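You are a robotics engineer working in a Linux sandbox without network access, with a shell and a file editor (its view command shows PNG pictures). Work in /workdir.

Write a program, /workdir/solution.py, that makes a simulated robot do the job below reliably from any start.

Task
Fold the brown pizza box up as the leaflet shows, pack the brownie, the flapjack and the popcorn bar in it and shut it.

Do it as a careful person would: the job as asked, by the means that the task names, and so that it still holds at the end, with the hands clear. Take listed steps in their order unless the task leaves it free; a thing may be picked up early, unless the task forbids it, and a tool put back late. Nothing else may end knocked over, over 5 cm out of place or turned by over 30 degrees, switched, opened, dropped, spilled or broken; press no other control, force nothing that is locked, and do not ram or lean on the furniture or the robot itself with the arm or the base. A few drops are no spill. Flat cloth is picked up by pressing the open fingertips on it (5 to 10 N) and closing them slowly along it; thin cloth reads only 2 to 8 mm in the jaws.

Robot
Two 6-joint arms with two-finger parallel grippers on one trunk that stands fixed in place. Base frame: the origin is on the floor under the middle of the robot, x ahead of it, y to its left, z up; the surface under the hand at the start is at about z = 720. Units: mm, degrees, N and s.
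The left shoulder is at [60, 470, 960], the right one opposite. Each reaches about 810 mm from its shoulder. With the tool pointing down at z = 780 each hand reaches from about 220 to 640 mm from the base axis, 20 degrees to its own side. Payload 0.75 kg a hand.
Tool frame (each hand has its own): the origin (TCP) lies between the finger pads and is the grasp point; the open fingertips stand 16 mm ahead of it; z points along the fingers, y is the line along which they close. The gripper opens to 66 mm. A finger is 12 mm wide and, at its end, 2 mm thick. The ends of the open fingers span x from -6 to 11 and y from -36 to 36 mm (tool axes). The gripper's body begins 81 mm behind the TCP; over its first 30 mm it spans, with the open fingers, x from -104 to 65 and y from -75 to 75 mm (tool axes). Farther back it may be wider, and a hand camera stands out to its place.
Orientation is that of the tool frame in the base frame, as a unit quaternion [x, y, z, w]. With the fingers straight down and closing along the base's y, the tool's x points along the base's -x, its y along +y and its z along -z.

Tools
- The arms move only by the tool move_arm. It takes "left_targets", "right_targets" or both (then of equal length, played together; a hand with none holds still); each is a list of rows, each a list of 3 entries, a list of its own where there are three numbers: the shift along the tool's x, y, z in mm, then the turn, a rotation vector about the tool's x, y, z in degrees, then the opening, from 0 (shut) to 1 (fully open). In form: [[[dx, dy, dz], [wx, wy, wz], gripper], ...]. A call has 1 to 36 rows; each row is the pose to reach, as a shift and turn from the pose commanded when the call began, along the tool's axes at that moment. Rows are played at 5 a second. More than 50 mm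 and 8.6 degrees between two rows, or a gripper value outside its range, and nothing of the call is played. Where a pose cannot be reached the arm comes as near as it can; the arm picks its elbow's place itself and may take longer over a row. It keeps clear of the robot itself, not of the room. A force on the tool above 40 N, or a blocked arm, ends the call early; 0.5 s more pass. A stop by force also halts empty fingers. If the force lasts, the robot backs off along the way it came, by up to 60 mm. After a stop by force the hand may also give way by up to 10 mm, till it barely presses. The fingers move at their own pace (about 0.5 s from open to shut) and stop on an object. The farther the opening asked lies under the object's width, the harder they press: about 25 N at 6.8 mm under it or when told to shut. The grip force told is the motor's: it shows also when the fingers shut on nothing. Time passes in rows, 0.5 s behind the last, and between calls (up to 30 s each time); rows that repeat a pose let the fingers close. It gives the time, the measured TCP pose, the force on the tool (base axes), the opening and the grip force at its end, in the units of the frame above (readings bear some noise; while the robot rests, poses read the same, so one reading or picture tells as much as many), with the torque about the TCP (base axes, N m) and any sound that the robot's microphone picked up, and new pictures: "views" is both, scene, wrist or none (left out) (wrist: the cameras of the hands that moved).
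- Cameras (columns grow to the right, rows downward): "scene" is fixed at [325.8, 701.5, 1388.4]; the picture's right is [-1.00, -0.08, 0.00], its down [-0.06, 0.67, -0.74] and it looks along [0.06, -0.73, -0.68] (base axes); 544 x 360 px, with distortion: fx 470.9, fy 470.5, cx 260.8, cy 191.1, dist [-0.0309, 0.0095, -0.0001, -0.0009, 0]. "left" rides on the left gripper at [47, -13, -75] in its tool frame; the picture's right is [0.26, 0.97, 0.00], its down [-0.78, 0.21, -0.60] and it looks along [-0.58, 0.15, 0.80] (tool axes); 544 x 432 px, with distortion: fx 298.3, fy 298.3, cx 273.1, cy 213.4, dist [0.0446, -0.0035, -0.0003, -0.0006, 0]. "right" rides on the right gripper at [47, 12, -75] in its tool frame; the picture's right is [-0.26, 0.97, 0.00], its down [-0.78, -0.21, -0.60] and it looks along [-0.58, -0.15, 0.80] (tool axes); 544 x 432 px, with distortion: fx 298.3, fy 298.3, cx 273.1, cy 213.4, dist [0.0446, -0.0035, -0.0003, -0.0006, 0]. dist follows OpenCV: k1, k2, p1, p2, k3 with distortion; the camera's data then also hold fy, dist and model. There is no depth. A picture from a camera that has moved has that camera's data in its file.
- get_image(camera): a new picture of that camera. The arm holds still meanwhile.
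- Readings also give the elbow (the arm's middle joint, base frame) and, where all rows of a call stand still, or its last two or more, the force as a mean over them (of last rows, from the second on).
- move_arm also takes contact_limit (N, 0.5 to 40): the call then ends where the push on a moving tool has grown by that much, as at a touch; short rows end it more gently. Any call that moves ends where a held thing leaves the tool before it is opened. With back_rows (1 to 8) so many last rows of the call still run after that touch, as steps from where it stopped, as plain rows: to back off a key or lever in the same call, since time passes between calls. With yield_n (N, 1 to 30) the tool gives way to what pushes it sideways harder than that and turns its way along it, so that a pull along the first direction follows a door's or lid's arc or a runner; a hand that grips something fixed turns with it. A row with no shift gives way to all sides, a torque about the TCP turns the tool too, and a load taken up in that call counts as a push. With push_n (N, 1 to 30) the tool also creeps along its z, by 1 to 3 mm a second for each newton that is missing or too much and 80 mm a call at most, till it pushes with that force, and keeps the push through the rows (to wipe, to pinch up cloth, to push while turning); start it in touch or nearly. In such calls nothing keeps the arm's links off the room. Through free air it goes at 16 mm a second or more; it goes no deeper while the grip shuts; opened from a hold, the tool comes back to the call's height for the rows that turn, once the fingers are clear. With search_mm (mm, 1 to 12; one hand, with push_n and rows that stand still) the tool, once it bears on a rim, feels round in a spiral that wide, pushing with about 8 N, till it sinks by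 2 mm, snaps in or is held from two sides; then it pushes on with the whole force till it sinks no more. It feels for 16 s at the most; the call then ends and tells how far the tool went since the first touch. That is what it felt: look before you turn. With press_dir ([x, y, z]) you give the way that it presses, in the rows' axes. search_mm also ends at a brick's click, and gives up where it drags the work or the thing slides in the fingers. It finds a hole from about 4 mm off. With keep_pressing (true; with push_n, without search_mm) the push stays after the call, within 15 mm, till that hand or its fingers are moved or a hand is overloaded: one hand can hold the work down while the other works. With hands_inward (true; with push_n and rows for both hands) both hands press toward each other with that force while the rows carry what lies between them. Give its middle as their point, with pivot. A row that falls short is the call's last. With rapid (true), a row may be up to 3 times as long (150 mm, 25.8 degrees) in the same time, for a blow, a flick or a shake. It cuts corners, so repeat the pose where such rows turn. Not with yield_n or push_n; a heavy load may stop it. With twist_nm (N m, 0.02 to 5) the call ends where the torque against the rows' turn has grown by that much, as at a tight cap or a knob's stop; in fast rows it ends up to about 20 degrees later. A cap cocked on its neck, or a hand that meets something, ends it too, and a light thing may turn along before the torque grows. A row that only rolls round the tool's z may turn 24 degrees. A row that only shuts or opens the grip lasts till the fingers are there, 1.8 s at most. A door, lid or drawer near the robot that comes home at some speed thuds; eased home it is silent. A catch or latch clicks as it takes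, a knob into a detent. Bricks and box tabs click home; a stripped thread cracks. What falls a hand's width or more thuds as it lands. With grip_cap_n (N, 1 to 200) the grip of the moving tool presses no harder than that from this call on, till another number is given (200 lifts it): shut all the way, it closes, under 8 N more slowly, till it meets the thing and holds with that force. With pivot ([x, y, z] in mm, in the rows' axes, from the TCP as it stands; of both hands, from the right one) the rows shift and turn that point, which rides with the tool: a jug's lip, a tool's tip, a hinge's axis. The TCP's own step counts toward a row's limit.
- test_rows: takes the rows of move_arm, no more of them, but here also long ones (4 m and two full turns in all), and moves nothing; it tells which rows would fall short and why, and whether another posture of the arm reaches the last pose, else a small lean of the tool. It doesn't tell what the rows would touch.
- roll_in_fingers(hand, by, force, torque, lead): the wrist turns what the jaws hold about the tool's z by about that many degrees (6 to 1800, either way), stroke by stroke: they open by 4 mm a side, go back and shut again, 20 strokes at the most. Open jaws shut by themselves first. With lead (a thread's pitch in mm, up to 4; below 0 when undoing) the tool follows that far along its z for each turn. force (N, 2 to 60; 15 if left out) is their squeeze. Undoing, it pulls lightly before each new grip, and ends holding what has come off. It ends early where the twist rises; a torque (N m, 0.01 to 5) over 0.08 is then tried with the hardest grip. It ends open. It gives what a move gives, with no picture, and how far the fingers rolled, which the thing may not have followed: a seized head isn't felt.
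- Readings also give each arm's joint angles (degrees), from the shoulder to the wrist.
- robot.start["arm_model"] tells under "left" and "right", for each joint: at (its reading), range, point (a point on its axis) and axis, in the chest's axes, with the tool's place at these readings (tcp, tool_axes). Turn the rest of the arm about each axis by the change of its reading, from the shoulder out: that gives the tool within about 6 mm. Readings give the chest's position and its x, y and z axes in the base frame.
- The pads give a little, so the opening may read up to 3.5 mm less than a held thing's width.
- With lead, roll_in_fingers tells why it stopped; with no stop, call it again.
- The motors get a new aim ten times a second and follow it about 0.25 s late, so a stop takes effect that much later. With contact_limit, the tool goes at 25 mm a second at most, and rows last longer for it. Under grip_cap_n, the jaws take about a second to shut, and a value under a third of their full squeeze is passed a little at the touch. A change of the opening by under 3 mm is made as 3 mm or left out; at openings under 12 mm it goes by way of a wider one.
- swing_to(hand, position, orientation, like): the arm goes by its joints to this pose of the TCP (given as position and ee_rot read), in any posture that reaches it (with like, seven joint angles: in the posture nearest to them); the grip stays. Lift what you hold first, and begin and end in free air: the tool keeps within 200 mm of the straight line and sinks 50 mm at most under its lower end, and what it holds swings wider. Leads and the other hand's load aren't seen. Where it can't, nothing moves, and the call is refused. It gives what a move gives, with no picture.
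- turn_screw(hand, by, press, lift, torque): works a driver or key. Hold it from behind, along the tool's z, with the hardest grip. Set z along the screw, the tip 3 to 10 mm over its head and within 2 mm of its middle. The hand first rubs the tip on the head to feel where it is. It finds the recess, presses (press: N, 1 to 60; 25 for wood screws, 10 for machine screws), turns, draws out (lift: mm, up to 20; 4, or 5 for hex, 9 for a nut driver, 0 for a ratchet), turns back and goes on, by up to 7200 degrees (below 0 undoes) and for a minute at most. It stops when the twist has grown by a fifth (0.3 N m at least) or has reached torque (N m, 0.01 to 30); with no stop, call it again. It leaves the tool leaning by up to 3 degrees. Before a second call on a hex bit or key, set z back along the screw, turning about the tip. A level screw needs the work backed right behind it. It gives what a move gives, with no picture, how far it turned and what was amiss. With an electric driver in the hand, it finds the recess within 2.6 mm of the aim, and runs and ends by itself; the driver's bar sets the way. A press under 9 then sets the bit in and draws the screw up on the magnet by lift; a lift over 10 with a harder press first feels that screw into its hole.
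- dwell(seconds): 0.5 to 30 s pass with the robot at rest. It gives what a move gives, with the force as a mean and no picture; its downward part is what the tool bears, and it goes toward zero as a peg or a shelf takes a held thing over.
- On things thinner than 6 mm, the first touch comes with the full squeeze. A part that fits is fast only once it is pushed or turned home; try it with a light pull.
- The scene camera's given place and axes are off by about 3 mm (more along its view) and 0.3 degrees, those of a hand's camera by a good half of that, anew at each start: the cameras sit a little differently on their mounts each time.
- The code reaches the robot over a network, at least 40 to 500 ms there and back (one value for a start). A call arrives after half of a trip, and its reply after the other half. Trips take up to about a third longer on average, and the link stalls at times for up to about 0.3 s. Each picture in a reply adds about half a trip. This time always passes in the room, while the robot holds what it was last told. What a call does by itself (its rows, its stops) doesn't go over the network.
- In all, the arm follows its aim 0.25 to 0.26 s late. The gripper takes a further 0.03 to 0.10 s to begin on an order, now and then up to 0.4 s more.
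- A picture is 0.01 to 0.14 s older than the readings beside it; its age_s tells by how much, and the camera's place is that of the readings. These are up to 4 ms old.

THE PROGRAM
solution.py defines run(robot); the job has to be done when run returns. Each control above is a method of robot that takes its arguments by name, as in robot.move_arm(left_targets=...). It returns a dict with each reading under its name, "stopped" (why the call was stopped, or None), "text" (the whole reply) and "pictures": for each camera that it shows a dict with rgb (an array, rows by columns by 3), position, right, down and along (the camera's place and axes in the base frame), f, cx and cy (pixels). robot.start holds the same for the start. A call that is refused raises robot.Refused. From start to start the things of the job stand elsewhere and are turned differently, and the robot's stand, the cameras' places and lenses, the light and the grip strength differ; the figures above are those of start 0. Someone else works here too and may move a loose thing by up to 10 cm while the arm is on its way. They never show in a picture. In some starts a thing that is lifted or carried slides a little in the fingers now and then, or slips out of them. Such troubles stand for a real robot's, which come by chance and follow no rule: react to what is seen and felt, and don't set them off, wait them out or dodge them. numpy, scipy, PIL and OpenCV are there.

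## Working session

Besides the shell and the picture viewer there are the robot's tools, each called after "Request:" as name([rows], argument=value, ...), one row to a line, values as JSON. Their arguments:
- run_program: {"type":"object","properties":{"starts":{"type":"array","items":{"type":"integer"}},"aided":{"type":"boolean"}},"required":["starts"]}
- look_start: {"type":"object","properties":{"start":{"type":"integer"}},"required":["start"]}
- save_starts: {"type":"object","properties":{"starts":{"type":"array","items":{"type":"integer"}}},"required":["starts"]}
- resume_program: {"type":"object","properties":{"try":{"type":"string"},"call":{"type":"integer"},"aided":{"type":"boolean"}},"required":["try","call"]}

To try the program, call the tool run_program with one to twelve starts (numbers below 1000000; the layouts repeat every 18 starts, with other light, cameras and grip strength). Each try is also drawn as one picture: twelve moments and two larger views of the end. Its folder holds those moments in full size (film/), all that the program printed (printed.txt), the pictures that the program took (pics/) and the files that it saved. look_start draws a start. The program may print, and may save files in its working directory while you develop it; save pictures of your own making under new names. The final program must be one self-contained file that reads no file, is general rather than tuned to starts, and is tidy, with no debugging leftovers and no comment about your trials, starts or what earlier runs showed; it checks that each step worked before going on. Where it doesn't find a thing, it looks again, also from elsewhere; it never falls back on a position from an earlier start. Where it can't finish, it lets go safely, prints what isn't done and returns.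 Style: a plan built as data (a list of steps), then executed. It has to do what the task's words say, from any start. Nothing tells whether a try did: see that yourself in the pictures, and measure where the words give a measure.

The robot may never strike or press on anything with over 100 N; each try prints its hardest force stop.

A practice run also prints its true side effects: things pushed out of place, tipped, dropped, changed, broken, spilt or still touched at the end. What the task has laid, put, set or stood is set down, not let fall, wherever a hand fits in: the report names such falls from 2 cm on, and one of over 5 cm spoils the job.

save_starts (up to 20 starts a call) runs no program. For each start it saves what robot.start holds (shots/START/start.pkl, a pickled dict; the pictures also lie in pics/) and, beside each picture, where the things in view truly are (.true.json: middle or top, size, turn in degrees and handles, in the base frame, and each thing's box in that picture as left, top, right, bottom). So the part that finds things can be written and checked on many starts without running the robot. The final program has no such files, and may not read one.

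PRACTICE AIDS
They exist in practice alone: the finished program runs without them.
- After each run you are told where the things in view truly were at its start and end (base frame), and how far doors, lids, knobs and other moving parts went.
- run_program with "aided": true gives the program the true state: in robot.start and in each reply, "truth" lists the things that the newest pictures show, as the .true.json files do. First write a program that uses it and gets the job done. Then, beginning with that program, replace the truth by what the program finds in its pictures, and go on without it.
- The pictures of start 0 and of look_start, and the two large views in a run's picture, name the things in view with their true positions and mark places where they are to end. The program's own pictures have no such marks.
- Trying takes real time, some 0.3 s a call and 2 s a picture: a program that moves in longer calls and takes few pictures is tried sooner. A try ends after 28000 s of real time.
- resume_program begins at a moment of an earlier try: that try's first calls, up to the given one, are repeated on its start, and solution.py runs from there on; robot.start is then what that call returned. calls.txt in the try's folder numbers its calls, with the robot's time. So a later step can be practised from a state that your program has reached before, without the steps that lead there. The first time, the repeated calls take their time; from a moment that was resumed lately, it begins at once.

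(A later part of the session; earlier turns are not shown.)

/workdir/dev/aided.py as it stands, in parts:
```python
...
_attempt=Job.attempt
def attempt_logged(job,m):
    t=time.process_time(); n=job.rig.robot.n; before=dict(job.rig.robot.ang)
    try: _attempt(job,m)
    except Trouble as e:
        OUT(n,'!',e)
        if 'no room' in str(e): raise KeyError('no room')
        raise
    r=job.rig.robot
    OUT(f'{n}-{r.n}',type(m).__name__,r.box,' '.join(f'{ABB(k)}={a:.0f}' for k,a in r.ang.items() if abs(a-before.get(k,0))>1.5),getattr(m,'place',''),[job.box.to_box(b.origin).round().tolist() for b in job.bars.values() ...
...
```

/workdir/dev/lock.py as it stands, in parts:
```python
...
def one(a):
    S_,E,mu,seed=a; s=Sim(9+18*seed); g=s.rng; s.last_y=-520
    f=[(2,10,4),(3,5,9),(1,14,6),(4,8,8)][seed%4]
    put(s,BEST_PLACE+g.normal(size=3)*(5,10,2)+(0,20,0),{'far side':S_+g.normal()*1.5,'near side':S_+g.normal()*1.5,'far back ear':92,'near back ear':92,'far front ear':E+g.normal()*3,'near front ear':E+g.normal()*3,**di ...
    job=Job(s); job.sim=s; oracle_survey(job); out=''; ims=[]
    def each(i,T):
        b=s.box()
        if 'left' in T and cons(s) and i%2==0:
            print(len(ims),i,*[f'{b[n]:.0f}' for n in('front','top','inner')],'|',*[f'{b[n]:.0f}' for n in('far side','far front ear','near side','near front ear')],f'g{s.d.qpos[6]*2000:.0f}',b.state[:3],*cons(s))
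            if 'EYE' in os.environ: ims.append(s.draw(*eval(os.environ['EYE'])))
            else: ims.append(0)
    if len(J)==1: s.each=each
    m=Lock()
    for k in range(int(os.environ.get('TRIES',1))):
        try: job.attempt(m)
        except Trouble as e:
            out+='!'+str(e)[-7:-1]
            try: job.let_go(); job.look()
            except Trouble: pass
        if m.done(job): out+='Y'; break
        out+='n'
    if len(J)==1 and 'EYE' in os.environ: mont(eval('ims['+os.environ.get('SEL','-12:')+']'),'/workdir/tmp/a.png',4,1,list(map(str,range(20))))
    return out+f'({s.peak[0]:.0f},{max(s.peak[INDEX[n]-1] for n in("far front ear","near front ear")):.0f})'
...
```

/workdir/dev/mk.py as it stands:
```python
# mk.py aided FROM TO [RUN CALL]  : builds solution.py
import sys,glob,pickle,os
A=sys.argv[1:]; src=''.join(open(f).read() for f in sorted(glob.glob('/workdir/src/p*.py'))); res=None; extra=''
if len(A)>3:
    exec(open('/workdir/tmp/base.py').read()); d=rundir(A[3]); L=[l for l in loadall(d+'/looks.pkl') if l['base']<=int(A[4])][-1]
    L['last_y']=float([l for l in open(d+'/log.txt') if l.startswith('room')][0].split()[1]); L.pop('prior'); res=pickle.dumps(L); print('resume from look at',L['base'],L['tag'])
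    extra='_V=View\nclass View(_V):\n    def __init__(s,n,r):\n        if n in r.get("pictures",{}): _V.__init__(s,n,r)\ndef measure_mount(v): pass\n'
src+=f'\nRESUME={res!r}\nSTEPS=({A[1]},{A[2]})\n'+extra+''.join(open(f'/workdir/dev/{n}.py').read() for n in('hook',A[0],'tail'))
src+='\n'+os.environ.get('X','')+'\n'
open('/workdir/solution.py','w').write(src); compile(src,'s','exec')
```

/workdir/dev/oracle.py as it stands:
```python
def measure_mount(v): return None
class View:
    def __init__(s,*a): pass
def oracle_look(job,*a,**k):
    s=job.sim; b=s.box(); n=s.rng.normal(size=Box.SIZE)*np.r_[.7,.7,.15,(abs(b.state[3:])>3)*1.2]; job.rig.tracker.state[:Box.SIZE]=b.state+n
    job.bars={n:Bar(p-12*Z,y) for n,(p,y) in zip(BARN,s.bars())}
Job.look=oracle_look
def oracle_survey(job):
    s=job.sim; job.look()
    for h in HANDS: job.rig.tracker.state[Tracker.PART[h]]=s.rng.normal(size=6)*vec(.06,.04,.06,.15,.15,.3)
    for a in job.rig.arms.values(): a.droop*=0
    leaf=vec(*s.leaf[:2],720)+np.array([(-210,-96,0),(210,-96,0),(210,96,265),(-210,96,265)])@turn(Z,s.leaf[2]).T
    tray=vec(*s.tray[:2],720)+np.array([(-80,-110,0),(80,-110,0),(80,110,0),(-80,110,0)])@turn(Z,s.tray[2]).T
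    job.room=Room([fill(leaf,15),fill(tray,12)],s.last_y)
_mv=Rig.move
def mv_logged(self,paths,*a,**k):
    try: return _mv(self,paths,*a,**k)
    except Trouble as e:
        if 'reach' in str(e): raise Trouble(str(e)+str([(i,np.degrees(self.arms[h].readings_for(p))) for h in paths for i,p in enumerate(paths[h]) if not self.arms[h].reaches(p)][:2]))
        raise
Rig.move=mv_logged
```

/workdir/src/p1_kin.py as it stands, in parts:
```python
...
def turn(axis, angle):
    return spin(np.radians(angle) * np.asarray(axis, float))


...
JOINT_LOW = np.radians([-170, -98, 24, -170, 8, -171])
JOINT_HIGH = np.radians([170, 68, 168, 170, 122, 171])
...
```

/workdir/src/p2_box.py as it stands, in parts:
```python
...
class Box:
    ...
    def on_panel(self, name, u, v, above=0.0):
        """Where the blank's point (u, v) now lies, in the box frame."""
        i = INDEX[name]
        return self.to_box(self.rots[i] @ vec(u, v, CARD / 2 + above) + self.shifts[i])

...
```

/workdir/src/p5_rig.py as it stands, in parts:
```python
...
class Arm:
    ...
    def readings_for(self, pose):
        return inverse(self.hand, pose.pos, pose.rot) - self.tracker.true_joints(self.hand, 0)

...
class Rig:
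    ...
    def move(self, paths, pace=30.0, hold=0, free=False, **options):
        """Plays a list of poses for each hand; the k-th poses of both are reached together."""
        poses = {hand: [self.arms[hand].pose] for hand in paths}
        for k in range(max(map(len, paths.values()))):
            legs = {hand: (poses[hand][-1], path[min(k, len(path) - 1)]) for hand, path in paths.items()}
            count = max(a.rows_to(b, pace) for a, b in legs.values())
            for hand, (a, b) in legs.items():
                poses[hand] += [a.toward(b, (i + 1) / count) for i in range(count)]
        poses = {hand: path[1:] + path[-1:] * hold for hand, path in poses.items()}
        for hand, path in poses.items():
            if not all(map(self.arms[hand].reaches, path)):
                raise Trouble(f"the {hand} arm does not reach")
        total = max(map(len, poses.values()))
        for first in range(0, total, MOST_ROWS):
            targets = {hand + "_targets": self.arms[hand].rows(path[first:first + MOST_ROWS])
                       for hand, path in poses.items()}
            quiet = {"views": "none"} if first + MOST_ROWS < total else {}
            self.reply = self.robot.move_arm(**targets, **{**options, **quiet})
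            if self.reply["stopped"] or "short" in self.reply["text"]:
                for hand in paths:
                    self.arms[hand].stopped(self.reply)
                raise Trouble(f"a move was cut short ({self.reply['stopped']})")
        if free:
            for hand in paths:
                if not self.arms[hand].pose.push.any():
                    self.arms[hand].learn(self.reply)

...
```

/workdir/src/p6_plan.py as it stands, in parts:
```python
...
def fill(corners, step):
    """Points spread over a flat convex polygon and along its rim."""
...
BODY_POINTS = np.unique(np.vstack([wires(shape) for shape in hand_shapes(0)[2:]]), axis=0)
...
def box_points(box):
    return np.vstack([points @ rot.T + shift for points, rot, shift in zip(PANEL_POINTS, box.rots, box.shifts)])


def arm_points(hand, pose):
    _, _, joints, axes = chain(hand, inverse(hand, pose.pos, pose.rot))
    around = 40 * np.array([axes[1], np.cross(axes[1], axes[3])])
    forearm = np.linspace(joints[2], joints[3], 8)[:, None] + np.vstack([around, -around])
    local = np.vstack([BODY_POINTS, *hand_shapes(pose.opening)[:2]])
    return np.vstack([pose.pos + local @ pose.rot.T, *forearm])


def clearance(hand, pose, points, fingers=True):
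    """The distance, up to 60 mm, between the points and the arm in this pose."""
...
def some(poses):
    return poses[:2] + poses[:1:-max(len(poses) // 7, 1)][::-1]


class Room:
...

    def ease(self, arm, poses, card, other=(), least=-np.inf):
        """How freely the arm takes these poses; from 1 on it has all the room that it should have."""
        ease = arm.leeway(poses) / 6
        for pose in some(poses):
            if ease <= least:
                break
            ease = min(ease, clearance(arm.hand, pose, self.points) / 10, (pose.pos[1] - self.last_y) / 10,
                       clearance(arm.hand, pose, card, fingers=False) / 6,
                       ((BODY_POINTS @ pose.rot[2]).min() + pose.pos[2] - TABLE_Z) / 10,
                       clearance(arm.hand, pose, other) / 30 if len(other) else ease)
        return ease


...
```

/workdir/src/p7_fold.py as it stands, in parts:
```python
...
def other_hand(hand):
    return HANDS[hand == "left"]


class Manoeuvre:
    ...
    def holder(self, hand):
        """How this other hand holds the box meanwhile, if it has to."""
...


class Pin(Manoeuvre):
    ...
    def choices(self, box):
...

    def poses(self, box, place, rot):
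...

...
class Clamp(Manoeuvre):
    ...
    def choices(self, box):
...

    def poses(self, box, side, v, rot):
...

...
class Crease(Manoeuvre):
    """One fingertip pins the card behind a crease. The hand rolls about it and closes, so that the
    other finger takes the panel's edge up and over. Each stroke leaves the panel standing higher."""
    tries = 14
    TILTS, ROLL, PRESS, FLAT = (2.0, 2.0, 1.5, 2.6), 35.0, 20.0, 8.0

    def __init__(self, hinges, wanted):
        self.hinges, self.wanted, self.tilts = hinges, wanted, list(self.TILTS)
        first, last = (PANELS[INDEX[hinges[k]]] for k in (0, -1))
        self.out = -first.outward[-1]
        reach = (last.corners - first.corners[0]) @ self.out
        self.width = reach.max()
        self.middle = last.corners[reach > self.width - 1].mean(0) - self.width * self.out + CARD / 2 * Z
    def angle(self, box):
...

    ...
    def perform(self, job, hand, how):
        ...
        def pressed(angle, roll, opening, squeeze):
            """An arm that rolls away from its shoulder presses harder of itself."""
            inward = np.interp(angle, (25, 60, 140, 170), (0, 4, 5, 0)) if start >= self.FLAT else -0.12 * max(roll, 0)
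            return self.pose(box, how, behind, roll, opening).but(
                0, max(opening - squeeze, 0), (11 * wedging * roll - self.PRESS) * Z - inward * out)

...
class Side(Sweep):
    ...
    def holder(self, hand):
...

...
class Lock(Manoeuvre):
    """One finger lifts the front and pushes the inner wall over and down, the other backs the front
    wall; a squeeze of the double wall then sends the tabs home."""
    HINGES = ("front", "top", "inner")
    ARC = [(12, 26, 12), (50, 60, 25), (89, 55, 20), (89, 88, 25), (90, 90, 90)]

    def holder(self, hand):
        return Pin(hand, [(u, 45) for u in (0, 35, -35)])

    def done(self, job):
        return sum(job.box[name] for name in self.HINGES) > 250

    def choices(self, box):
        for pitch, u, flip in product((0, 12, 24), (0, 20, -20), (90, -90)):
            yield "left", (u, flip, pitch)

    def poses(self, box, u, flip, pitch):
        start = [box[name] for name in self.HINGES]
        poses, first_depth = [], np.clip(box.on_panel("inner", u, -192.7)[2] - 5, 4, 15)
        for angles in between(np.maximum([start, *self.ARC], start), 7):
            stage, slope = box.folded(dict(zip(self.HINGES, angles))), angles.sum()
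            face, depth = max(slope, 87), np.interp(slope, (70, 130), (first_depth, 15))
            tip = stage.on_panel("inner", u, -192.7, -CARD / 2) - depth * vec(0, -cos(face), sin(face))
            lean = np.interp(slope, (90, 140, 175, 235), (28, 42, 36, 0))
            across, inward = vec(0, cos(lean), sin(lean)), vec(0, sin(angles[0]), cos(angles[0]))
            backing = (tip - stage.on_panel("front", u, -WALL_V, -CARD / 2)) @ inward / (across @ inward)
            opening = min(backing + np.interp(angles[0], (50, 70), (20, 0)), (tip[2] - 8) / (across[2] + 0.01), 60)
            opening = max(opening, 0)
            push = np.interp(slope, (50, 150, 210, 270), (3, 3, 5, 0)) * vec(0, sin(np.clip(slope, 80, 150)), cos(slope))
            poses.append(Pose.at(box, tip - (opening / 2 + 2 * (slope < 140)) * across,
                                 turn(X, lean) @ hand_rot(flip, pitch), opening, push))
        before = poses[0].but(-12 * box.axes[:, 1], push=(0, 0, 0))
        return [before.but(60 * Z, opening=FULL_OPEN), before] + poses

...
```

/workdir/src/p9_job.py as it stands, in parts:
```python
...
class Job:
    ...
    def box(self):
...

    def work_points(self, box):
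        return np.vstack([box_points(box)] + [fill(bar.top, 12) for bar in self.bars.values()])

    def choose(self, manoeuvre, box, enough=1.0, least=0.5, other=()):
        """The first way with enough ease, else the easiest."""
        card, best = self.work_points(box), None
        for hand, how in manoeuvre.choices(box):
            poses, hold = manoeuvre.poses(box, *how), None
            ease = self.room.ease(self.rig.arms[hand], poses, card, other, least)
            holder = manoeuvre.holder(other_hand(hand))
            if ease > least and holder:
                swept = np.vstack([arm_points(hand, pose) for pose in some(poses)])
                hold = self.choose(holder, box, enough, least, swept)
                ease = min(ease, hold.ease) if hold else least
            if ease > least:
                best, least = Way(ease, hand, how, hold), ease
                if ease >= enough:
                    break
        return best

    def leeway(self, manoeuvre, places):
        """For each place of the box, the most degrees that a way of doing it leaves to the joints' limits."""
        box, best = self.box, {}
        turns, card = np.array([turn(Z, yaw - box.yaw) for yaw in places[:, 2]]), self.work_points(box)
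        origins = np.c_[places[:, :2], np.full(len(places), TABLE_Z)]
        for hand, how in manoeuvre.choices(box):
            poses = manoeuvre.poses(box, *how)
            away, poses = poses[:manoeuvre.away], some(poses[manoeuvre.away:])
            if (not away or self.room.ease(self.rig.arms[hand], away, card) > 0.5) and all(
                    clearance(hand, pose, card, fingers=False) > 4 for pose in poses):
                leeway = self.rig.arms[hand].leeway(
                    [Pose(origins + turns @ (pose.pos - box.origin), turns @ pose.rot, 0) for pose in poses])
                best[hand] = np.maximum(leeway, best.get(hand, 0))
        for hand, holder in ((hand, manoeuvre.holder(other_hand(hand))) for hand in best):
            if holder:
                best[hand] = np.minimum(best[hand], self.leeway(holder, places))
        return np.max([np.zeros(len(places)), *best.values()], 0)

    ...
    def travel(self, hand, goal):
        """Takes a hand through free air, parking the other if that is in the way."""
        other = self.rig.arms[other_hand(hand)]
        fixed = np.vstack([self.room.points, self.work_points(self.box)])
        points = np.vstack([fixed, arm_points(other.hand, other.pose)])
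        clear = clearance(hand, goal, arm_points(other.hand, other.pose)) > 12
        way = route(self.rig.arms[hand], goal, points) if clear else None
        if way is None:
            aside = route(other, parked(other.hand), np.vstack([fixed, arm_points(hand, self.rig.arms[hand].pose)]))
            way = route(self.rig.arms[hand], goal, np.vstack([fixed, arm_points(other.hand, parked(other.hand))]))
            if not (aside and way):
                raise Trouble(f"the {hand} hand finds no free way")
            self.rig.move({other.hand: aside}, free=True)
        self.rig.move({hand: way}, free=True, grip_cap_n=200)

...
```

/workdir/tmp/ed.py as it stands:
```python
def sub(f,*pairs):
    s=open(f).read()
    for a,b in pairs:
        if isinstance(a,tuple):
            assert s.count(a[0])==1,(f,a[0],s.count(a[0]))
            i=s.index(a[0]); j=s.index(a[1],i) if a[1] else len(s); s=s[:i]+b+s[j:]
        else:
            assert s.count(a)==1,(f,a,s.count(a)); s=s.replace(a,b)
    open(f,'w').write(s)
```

```bash
cd /workdir && python3 - <<'EOF'
exec(open('tmp/ed.py').read())
sub('src/p7_fold.py',
("""(20, 0)), (tip[2] - 8) / (across[2] + 0.01), 60)
            opening = max(opening, 0)
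""","""(20, 0)), np.interp(slope, (50, 120), (0, 60)))
"""),
("poses, first_depth = [], np.clip(box.on_panel(\"inner\", u, -192.7)[2] - 5, 4, 15)","poses, depth = [], np.clip(box.on_panel(\"inner\", u, -192.7)[2] - 4, 4, 16)"),
("face, depth = max(slope, 87), np.interp(slope, (70, 130), (first_depth, 15))","face = max(slope, 80)"))
sub('src/p6_plan.py',("def ease(self, arm, poses, card, other=(), least=-np.inf):","def ease(self, arm, poses, solid, card, other=(), least=-np.inf):"),
("clearance(arm.hand, pose, self.points) / 10","clearance(arm.hand, pose, solid) / 10"))
sub('src/p9_job.py',(("    def work_points(self, box):","    def choose("),'''    def obstacles(self, box, taking_bar=False):
        """The points that the whole arm keeps clear of, and those that the fingers may touch."""
        bars = [fill(bar.top, 12) for bar in self.bars.values()]
        return np.vstack([self.room.points] + bars * (not taking_bar)), np.vstack([box_points(box)] + bars * taking_bar)

'''),
("card, best = self.work_points(box), None","obstacles, best = self.obstacles(box, manoeuvre.away > 0), None"),
("poses, card, other, least)","poses, *obstacles, other, least)"),
("turns, card = np.array([turn(Z, yaw - box.yaw) for yaw in places[:, 2]]), self.work_points(box)","turns = np.array([turn(Z, yaw - box.yaw) for yaw in places[:, 2]])\n        solid, card = self.obstacles(box, manoeuvre.away > 0)"),
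("away, card) > 0.5","away, solid, card) > 0.5"),
("np.vstack([self.room.points, self.work_points(self.box)])","np.vstack(self.obstacles(self.box))"))
EOF
cat > /tmp/X <<'EOF'
def why(job,m,box,n=12):
    solid,card=job.obstacles(box,m.away>0)
    for hand,how in list(m.choices(box))[:n]:
        P=m.poses(box,*how); a=job.rig.arms[hand]; q=np.degrees([a.readings_for(p) for p in P]); d=np.minimum(q-np.degrees(JOINT_LOW),np.degrees(JOINT_HIGH)-q); H=m.holder(other_hand(hand)); h=H and job.choose(H,box,9,-9,np.vstack([arm_points(hand,p) for p in some(P)]))
        print(hand,[x for x in how if np.ndim(x)==0],f'lee {a.leeway(P):.0f} q{d.min(0).argmin()+1}@{d.min(1).argmin()}/{len(P)} solid {min(clearance(hand,p,solid) for p in some(P)):.0f} card {min(clearance(hand,p,card,False) for p in some(P)):.0f} table {min((BODY_POINTS@p.rot[2]).min()+p.pos[2]-720 for p in P):.0f} y {min(p.pos[1] for p in P)-job.room.last_y:.0f} hold',h and round(h.ease,2))
EOF
cat /tmp/X >> dev/oracle.py
export OMP_NUM_THREADS=1; X="Job.attempt=lambda j,m:why(j,m,j.box,8)" python3 dev/lock.py '[(86,),(85,),(.6,),[2]]'
```

```text
left [0, 90, 0] lee -64 q6@7/32 solid -5 card 54 table 45 y 566 hold 1.54
left [0, -90, 0] lee 18 q5@2/32 solid -4 card 52 table 45 y 566 hold 1.54
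left [20, 90, 0] lee -66 q6@18/32 solid -5 card 54 table 45 y 565 hold 1.89
left [20, -90, 0] lee 17 q5@2/32 solid -5 card 52 table 45 y 565 hold 1.54
left [-20, 90, 0] lee -62 q6@6/32 solid -4 card 54 table 45 y 566 hold 1.54
left [-20, -90, 0] lee 16 q2@26/32 solid -3 card 53 table 45 y 566 hold 1.58
left [0, 90, 12] lee -76 q6@18/32 solid -5 card 45 table 35 y 565 hold 1.89
left [0, -90, 12] lee 4 q5@18/32 solid -5 card 40 table 39 y 566 hold 1.54
(86, 85, 0.6) n(1,82)
```

```bash
cd /workdir && sed -i 's/+(0,20,0)/+(-15,-25,0)/' dev/lock.py; export OMP_NUM_THREADS=1; python3 dev/lock.py '[(86,),(85,),(.6,),[1]]' | cut -c1-190| sed 's/ table.front[^ ]*//' | sed -n '5,30p';  python3 dev/lock.py '[(80,83,86,90),(78,90),(.6,),range(4)]'
```

```text
(80, 78, 0.6) Y(94,111) n(3,82) Y(93,107) n(4,81)
(80, 90, 0.6) Y(93,111) n(3,94) Y(93,106) n(4,93)
(83, 78, 0.6) Y(91,102) n(3,82) Y(91,102) n(4,81)
(83, 90, 0.6) Y(92,103) n(3,94) Y(92,99) n(4,93)
(86, 78, 0.6) Y(91,97) n(3,82) Y(91,97) n(4,81)
(86, 90, 0.6) Y(91,97) n(3,94) Y(91,96) n(4,93)
(90, 78, 0.6) Y(91,91) n(3,82) Y(91,90) n(4,81)
(90, 90, 0.6) Y(91,93) n(3,94) Y(91,90) n(4,93)
```

```bash
cd /workdir && export OMP_NUM_THREADS=1; X="Job.attempt=lambda j,m:(print(j.box.state[:3],j.sim.tray),why(j,m,j.box,6))" python3 dev/lock.py '[(86,),(85,),(.6,),[1]]'; python3 dev/lock.py '[(83,),(85,),(.6,),[0]]' | cut -c1-190| sed 's/ table.front[^ ]*//' | sed -n '5,32p'
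```

```text
[356. -62. 182.] [428. 234. -91.]
left [0, 90, 0] lee -68 q6@6/34 solid -3 card 52 table 44 y 537 hold 1.52
left [0, -90, 0] lee 15 q5@2/34 solid -3 card 51 table 44 y 537 hold 1.52
left [20, 90, 0] lee -70 q6@7/34 solid 1 card 52 table 44 y 536 hold 1.88
left [20, -90, 0] lee 14 q5@2/34 solid -3 card 51 table 44 y 536 hold 1.52
left [-20, 90, 0] lee -67 q6@6/34 solid -3 card 52 table 44 y 538 hold 1.52
left [-20, -90, 0] lee 13 q2@28/34 solid -3 card 52 table 44 y 538 hold 1.56
(86, 85, 0.6) n(3,89)
4 0 2 10 4 | 82 87 81 85 g-2 [363. -85. 178.]
5 2 0 11 5 | 82 87 81 85 g-2 [363. -85. 178.] inner/f-1@-191,14:F-3.0,0.5
6 4 0 14 7 | 82 87 81 85 g-2 [363. -85. 178.] inner/f-1@-190,18:F-5.8,1.2
7 6 2 18 11 | 82 87 81 85 g-2 [363. -85. 178.] inner/f-1@-186,28:F-5.6,1.5
8 8 5 21 13 | 82 87 81 85 g-2 [363. -85. 178.] inner/f-1@-183,36:F-5.2,1.6
9 10 8 24 15 | 82 87 81 85 g-2 [363. -85. 178.] inner/f-1@-178,44:F-4.9,1.6
10 12 11 29 19 | 82 87 81 85 g6 [363. -85. 178.] inner/f-1@-170,53:F-5.0,2.0
11 14 18 34 21 | 82 87 81 85 g18 [363. -85. 178.] inner/f-1@-158,65:F-4.0,1.3
12 16 26 38 21 | 82 87 81 85 g30 [363. -85. 178.] inner/f-1@-144,74:F-3.6,1.7
13 18 36 39 21 | 82 87 81 85 g42 [363. -85. 178.] inner/f-1@-131,71:F-4.1,2.6
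14 20 40 48 22 | 82 87 81 85 g54 [363. -85. 178.] inner/f-1@-118,73:F-3.7,3.3
15 22 44 56 22 | 82 87 81 85 g59 [363. -85. 178.] inner/f-1@-109,73:F-3.4,3.2
16 24 46 62 23 | 82 87 81 85 g60 [363. -85. 178.] inner/f-1@-102,71:F-3.2,3.4
17 26 50 64 24 | 82 87 81 85 g53 [363. -85. 178.] inner/f-1@-96,70:F-3.0,3.2
18 28 57 63 23 | 82 87 81 85 g48 [363. -85. 178.] inner/f-1@-90,69:F-2.8,3.4
19 30 64 61 22 | 82 87 81 85 g42 [363. -85. 178.] inner/f-1@-82,70:F-2.5,3.4
20 32 72 59 21 | 82 87 81 86 g43 [363. -85. 178.] inner/f-1@-74,70:F-2.2,3.2
21 34 79 58 21 | 82 87 81 88 g45 [363. -85. 178.] inner/f-1@-66,68:F-2.0,3.2 inner/near E@-91,55:F0.1,-0.4
22 0 87 55 21 | 83 94 82 96 g48 [363. -85. 178.] inner/f-1@-58,65:F-2.1,3.4 inner/near E@-85,54:F0.2,-1.8 inner/far E@-87,54:F0.2,-1.0
23 2 91 56 23 | 83 99 83 101 g49 [363. -85. 178.] front/f1@-93,34:F-4.8,4.0 inner/f-1@-54,62:F0.9,4.6 inner/near E@-82,54:F0.3,-1.7 inner/far E@-84,53:F0.2,-1.8
24 4 92 55 29 | 84 99 83 103 g47 [363. -85. 178.] front/f1@-92,33:F-6.3,5.6 inner/f-1@-52,58:F0.1,6.1 front/far E@-89,49:F2.8,-0.3 inner/near E@-81,53:F-0.1,-4.6 inner/far E@-83,53:F-0.5,-8.
25 6 92 53 39 | 84 99 84 102 g45 [363. -85. 178.] front/f1@-92,33:F-6.8,5.0 inner/f-1@-52,54:F-0.7,8.5 front/far E@-89,49:F5.4,-0.4 inner/near E@-79,53:F-0.8,-7.0 inner/far E@-81,53:F-1.6,-1
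26 8 91 50 51 | 84 98 85 101 g42 [363. -85. 178.] front/f1@-92,33:F-7.1,4.8 inner/f-1@-53,49:F-1.2,9.9 front/near E@-89,49:F0.7,-0.1 front/far E@-89,49:F5.7,-0.1 inner/near E@-79,52:F-0.6,-6
27 10 91 46 62 | 84 97 85 100 g40 [363. -85. 178.] front/f1@-92,33:F-6.4,2.8 inner/f-1@-55,45:F-2.1,12.1 front/near E@-89,49:F2.0,-0.0 front/far E@-89,49:F5.4,-0.1 inner/near E@-80,52:F-1.6,
28 12 91 54 63 | 85 95 85 95 g37 [363. -85. 178.] front/f1@-93,32:F-6.4,3.8 inner/f-1@-57,41:F-0.9,9.2 front/near E@-89,49:F2.5,-0.1 front/far E@-89,49:F2.2,-0.1 top/near E@-86,52:F4.3,-2.5 
29 14 91 53 70 | 86 95 86 95 g35 [363. -85. 178.] front/f1@-93,32:F-7.6,2.6 inner/f-1@-58,38:F0.9,9.6 front/near E@-89,49:F1.9,-0.0 front/far E@-89,49:F1.9,-0.0 top/near E@-87,52:F6.8,-3.9 t
30 16 91 53 77 | 86 94 86 94 g32 [363. -85. 178.] front/f1@-93,32:F-9.3,2.4 inner/f-1@-60,35:F3.4,9.0 front/near E@-89,49:F1.1,-0.0 front/far E@-89,49:F1.1,-0.0 top/near E@-87,52:F9.5,-5.5 t
31 18 87 54 87 | 86 89 86 89 g28 [363. -85. 178.] front/f1@-94,32:F-14.6,6.6 inner/f-1@-67,32:F9.6,4.5 front/near E@-90,10:F0.5,0.3 front/far E@-90,10:F0.5,0.4 top/near E@-90,52:F14.0,-7.5 t
```

```bash
cd /workdir && python3 - <<'EOF'
exec(open('tmp/ed.py').read())
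sub('src/p7_fold.py',
("(50, 60, 25), (89, 55, 20),","(50, 60, 25), (75, 48, 20), (89, 45, 20),"),
("(20, 0)), np.interp(slope, (50, 120), (0, 60)))","(20, 2)), np.interp(slope, (80, 135), (0, 60)))"),
("(90, 140, 175, 235), (28, 42, 36, 0)","(80, 140, 175, 235), (first_lean, 42, 36, 0)"),
("""        for pitch, u, flip in product((0, 12, 24), (0, 20, -20), (90, -90)):
            yield "left", (u, flip, pitch)""","""        for first_lean, pitch, u, flip in product((26, 10), (0, 12, -12), (0, 20, -20), (90, -90)):
            yield "left", (u, flip, pitch, first_lean)"""),
("def poses(self, box, u, flip, pitch):","def poses(self, box, u, flip, pitch, first_lean):"))
EOF
sed -i 's/+(-15,-25,0)/+(-15,-40,0)/' dev/lock.py; export OMP_NUM_THREADS=1; python3 dev/lock.py '[(80,83,86,90),(78,90),(.6,),range(4)]'; timeout 500 python3 dev/loc.py 'range(18)' 0 10 > /tmp/all.txt 2>&1; cut -c1-420 /tmp/all.txt
```

```text
(80, 78, 0.6) Y(93,109) Y(92,103) Y(93,108) Y(93,108)
(80, 90, 0.6) Y(92,108) Y(92,103) Y(92,105) Y(92,107)
(83, 78, 0.6) Y(91,100) Y(91,98) Y(91,99) Y(91,100)
(83, 90, 0.6) Y(91,101) Y(91,99) Y(91,98) Y(91,99)
(86, 78, 0.6) Y(91,96) Y(91,95) Y(91,96) Y(91,96)
(86, 90, 0.6) Y(91,97) Y(91,97) Y(91,95) Y(91,97)
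(90, 78, 0.6) Y(91,91) Y(91,90) Y(91,90) Y(91,90)
(90, 90, 0.6) Y(91,92) Y(91,94) Y(91,90) Y(91,93)
Still running in the background as job /tmp/bash_jobs.1000/b6a0b9b407dd (pid 5866).
```

```bash
cd /workdir && sed 's/a move was cut short //g' /tmp/all.txt | cut -c1-520
```

```text
0: 511s (69) FS=4 HIT['leaflet/far wing:1'], FS=13, FS=24, FS=81, FS=83, -, NS=6, -, NS=15, NS=83, NS=85, FBE=94, NBE=96, FFE=84, NFE=84, -, inner=7, inner=13, front=90 top=90 inner=90 NS=90 NFE=90 FS=90 FFE=90
1: 134s (24) FS=4, FS=14, FS=25, FS=82, FS=85, !there is no room for it, FAILED 2
2: 127s (19) FS=2, -, -, FS=12, FS=83, !there is no room for it, FAILED 2
3: 740s (94) FS=14, FS=24, FS=82, FS=85, -, NS=6, NS=13, NS=83, NS=85, -, FBE=93, NBE=91, FFE=88, NFE=84, -, -, -, -, -, -, -, -, -, -, inner=7, inner=10, inner=12, front=90 top=90 inner=90 NS=90 NFE=90 FS=90
4: 720s (105) FS=3, FS=15, drag[ 363. -177.  193.], FS=82, FS=84, -, NS=5, NS=10, NS=21, NS=82, !(force), !(force), NS=85, -, FBE=96, -, NBE=95, -, FFE=71, FFE=88, -, NFE=81, -, inner=7, inner=13, -, front=90 top=90 inner=90 NS=90 NFE=90 FS=90 FFE=90
5: 713s (94) - HIT['leaflet/far wing:1'], - HIT['leaflet/far wing:1'], - HIT['leaflet/far wing:1'], FS=9, FS=19, FS=82, -, NS=3, -, -, -, NS=13, NS=22, -, NS=82, NS=85, -, FBE=94, -, NBE=97, -, FFE=83, -, NFE=79, -, inner=7, inner=13, -, front=90 top=90 inner=90 NS=90 NFE=90 FS=90 FFE=90
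6: 786s (94) FS=2, - HIT['leaflet/far wing:1'], FS=13, FS=82, FS=84, -, -, -, -, -, -, -, -, -, -, -, -, -, -, NS=13, NS=82, FBE=95 HIT['leaflet/left rail:8'], NBE=92, FFE=81, NFE=88, -, -, -, inner=6, inner=13, front=90 top=90 inner=90 NS=90 NFE=90 FS=90 FFE=90
7: 222s (36) -, -, FFE=2 HIT['leaflet/far front ear:1'], - HIT['leaflet/far front ear:1'], - HIT['leaflet/far front ear:2'], - HIT['leaflet/far front ear:3'], FS=13, FS=83, FS=85, !there is no room for it, FAILED 2
8: 712s (96) -, -, -, FS=2, FS=14, FS=83, FS=85, -, NS=2, NS=5, NS=14, NS=83, -, FBE=97, -, NBE=93, FFE=86, NFE=83, -, -, -, -, -, inner=7, inner=11, inner=17, front=90 top=90 inner=90 NS=90 NFE=90 FS=90 FFE=90
9: 746s (98) FS=7, FS=20, FS=81, FS=84, NS=4, -, NS=6, NS=14, NS=82, NS=85, FBE=88, FBE=96, NBE=90, FFE=77, FFE=88, NFE=85, -, -, -, -, -, -, -, -, -, -, -, -, inner=6, -, FAILED 8
10: 697s (87) FS=6, FS=14, FS=82, FS=84, NS=5, NS=9, NS=20, NS=82, -, FBE=93, NBE=96, FFE=66, FFE=88, NFE=84, -, -, -, -, -, -, -, -, -, -, -, -, - HIT['tray/inner:1'], - HIT['tray/inner:5'], FAILED 8
11: 503s (68) FS=4, FS=14, FS=83, -, NS=3, NS=13, NS=82, NS=85, FBE=97, NBE=94, FFE=80, FFE=87, NFE=87, -, inner=8, inner=15, front=90 top=90 inner=90 NS=90 NFE=90 FS=90 FFE=90
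```

```bash
cd /workdir && python3 - <<'EOF'
exec(open('tmp/ed.py').read())
sub('src/p7_fold.py',("else -0.12 * max(roll, 0)","else -self.OUTWARD * max(roll, 0)"),("    tries = 14\n","    tries, OUTWARD = 14, 0.12\n"))
sub('dev/aided.py',("    try: _attempt(job,m)\n","    if isinstance(m,Crease): m.OUTWARD=(0,.12)[int(time.time()*1e4)%2]; m.place=f'o{m.OUTWARD}t{m.tilts[0]}' if m.angle(job.box)<8 else ''\n    try: _attempt(job,m)\n"))
EOF
X="WATCHES={9:(6,'wrist'),13:(12,'wrist'),17:(12,'wrist')}; Lock.tries=3; Crease.tries=9; GOON=range(9,18); BY={l:[0,1,2,3,4,5,6,7,8,9,13,14,15,16] for l in (9,10)}" python3 dev/mk.py aided 0 18
```

```text
(no output)
```

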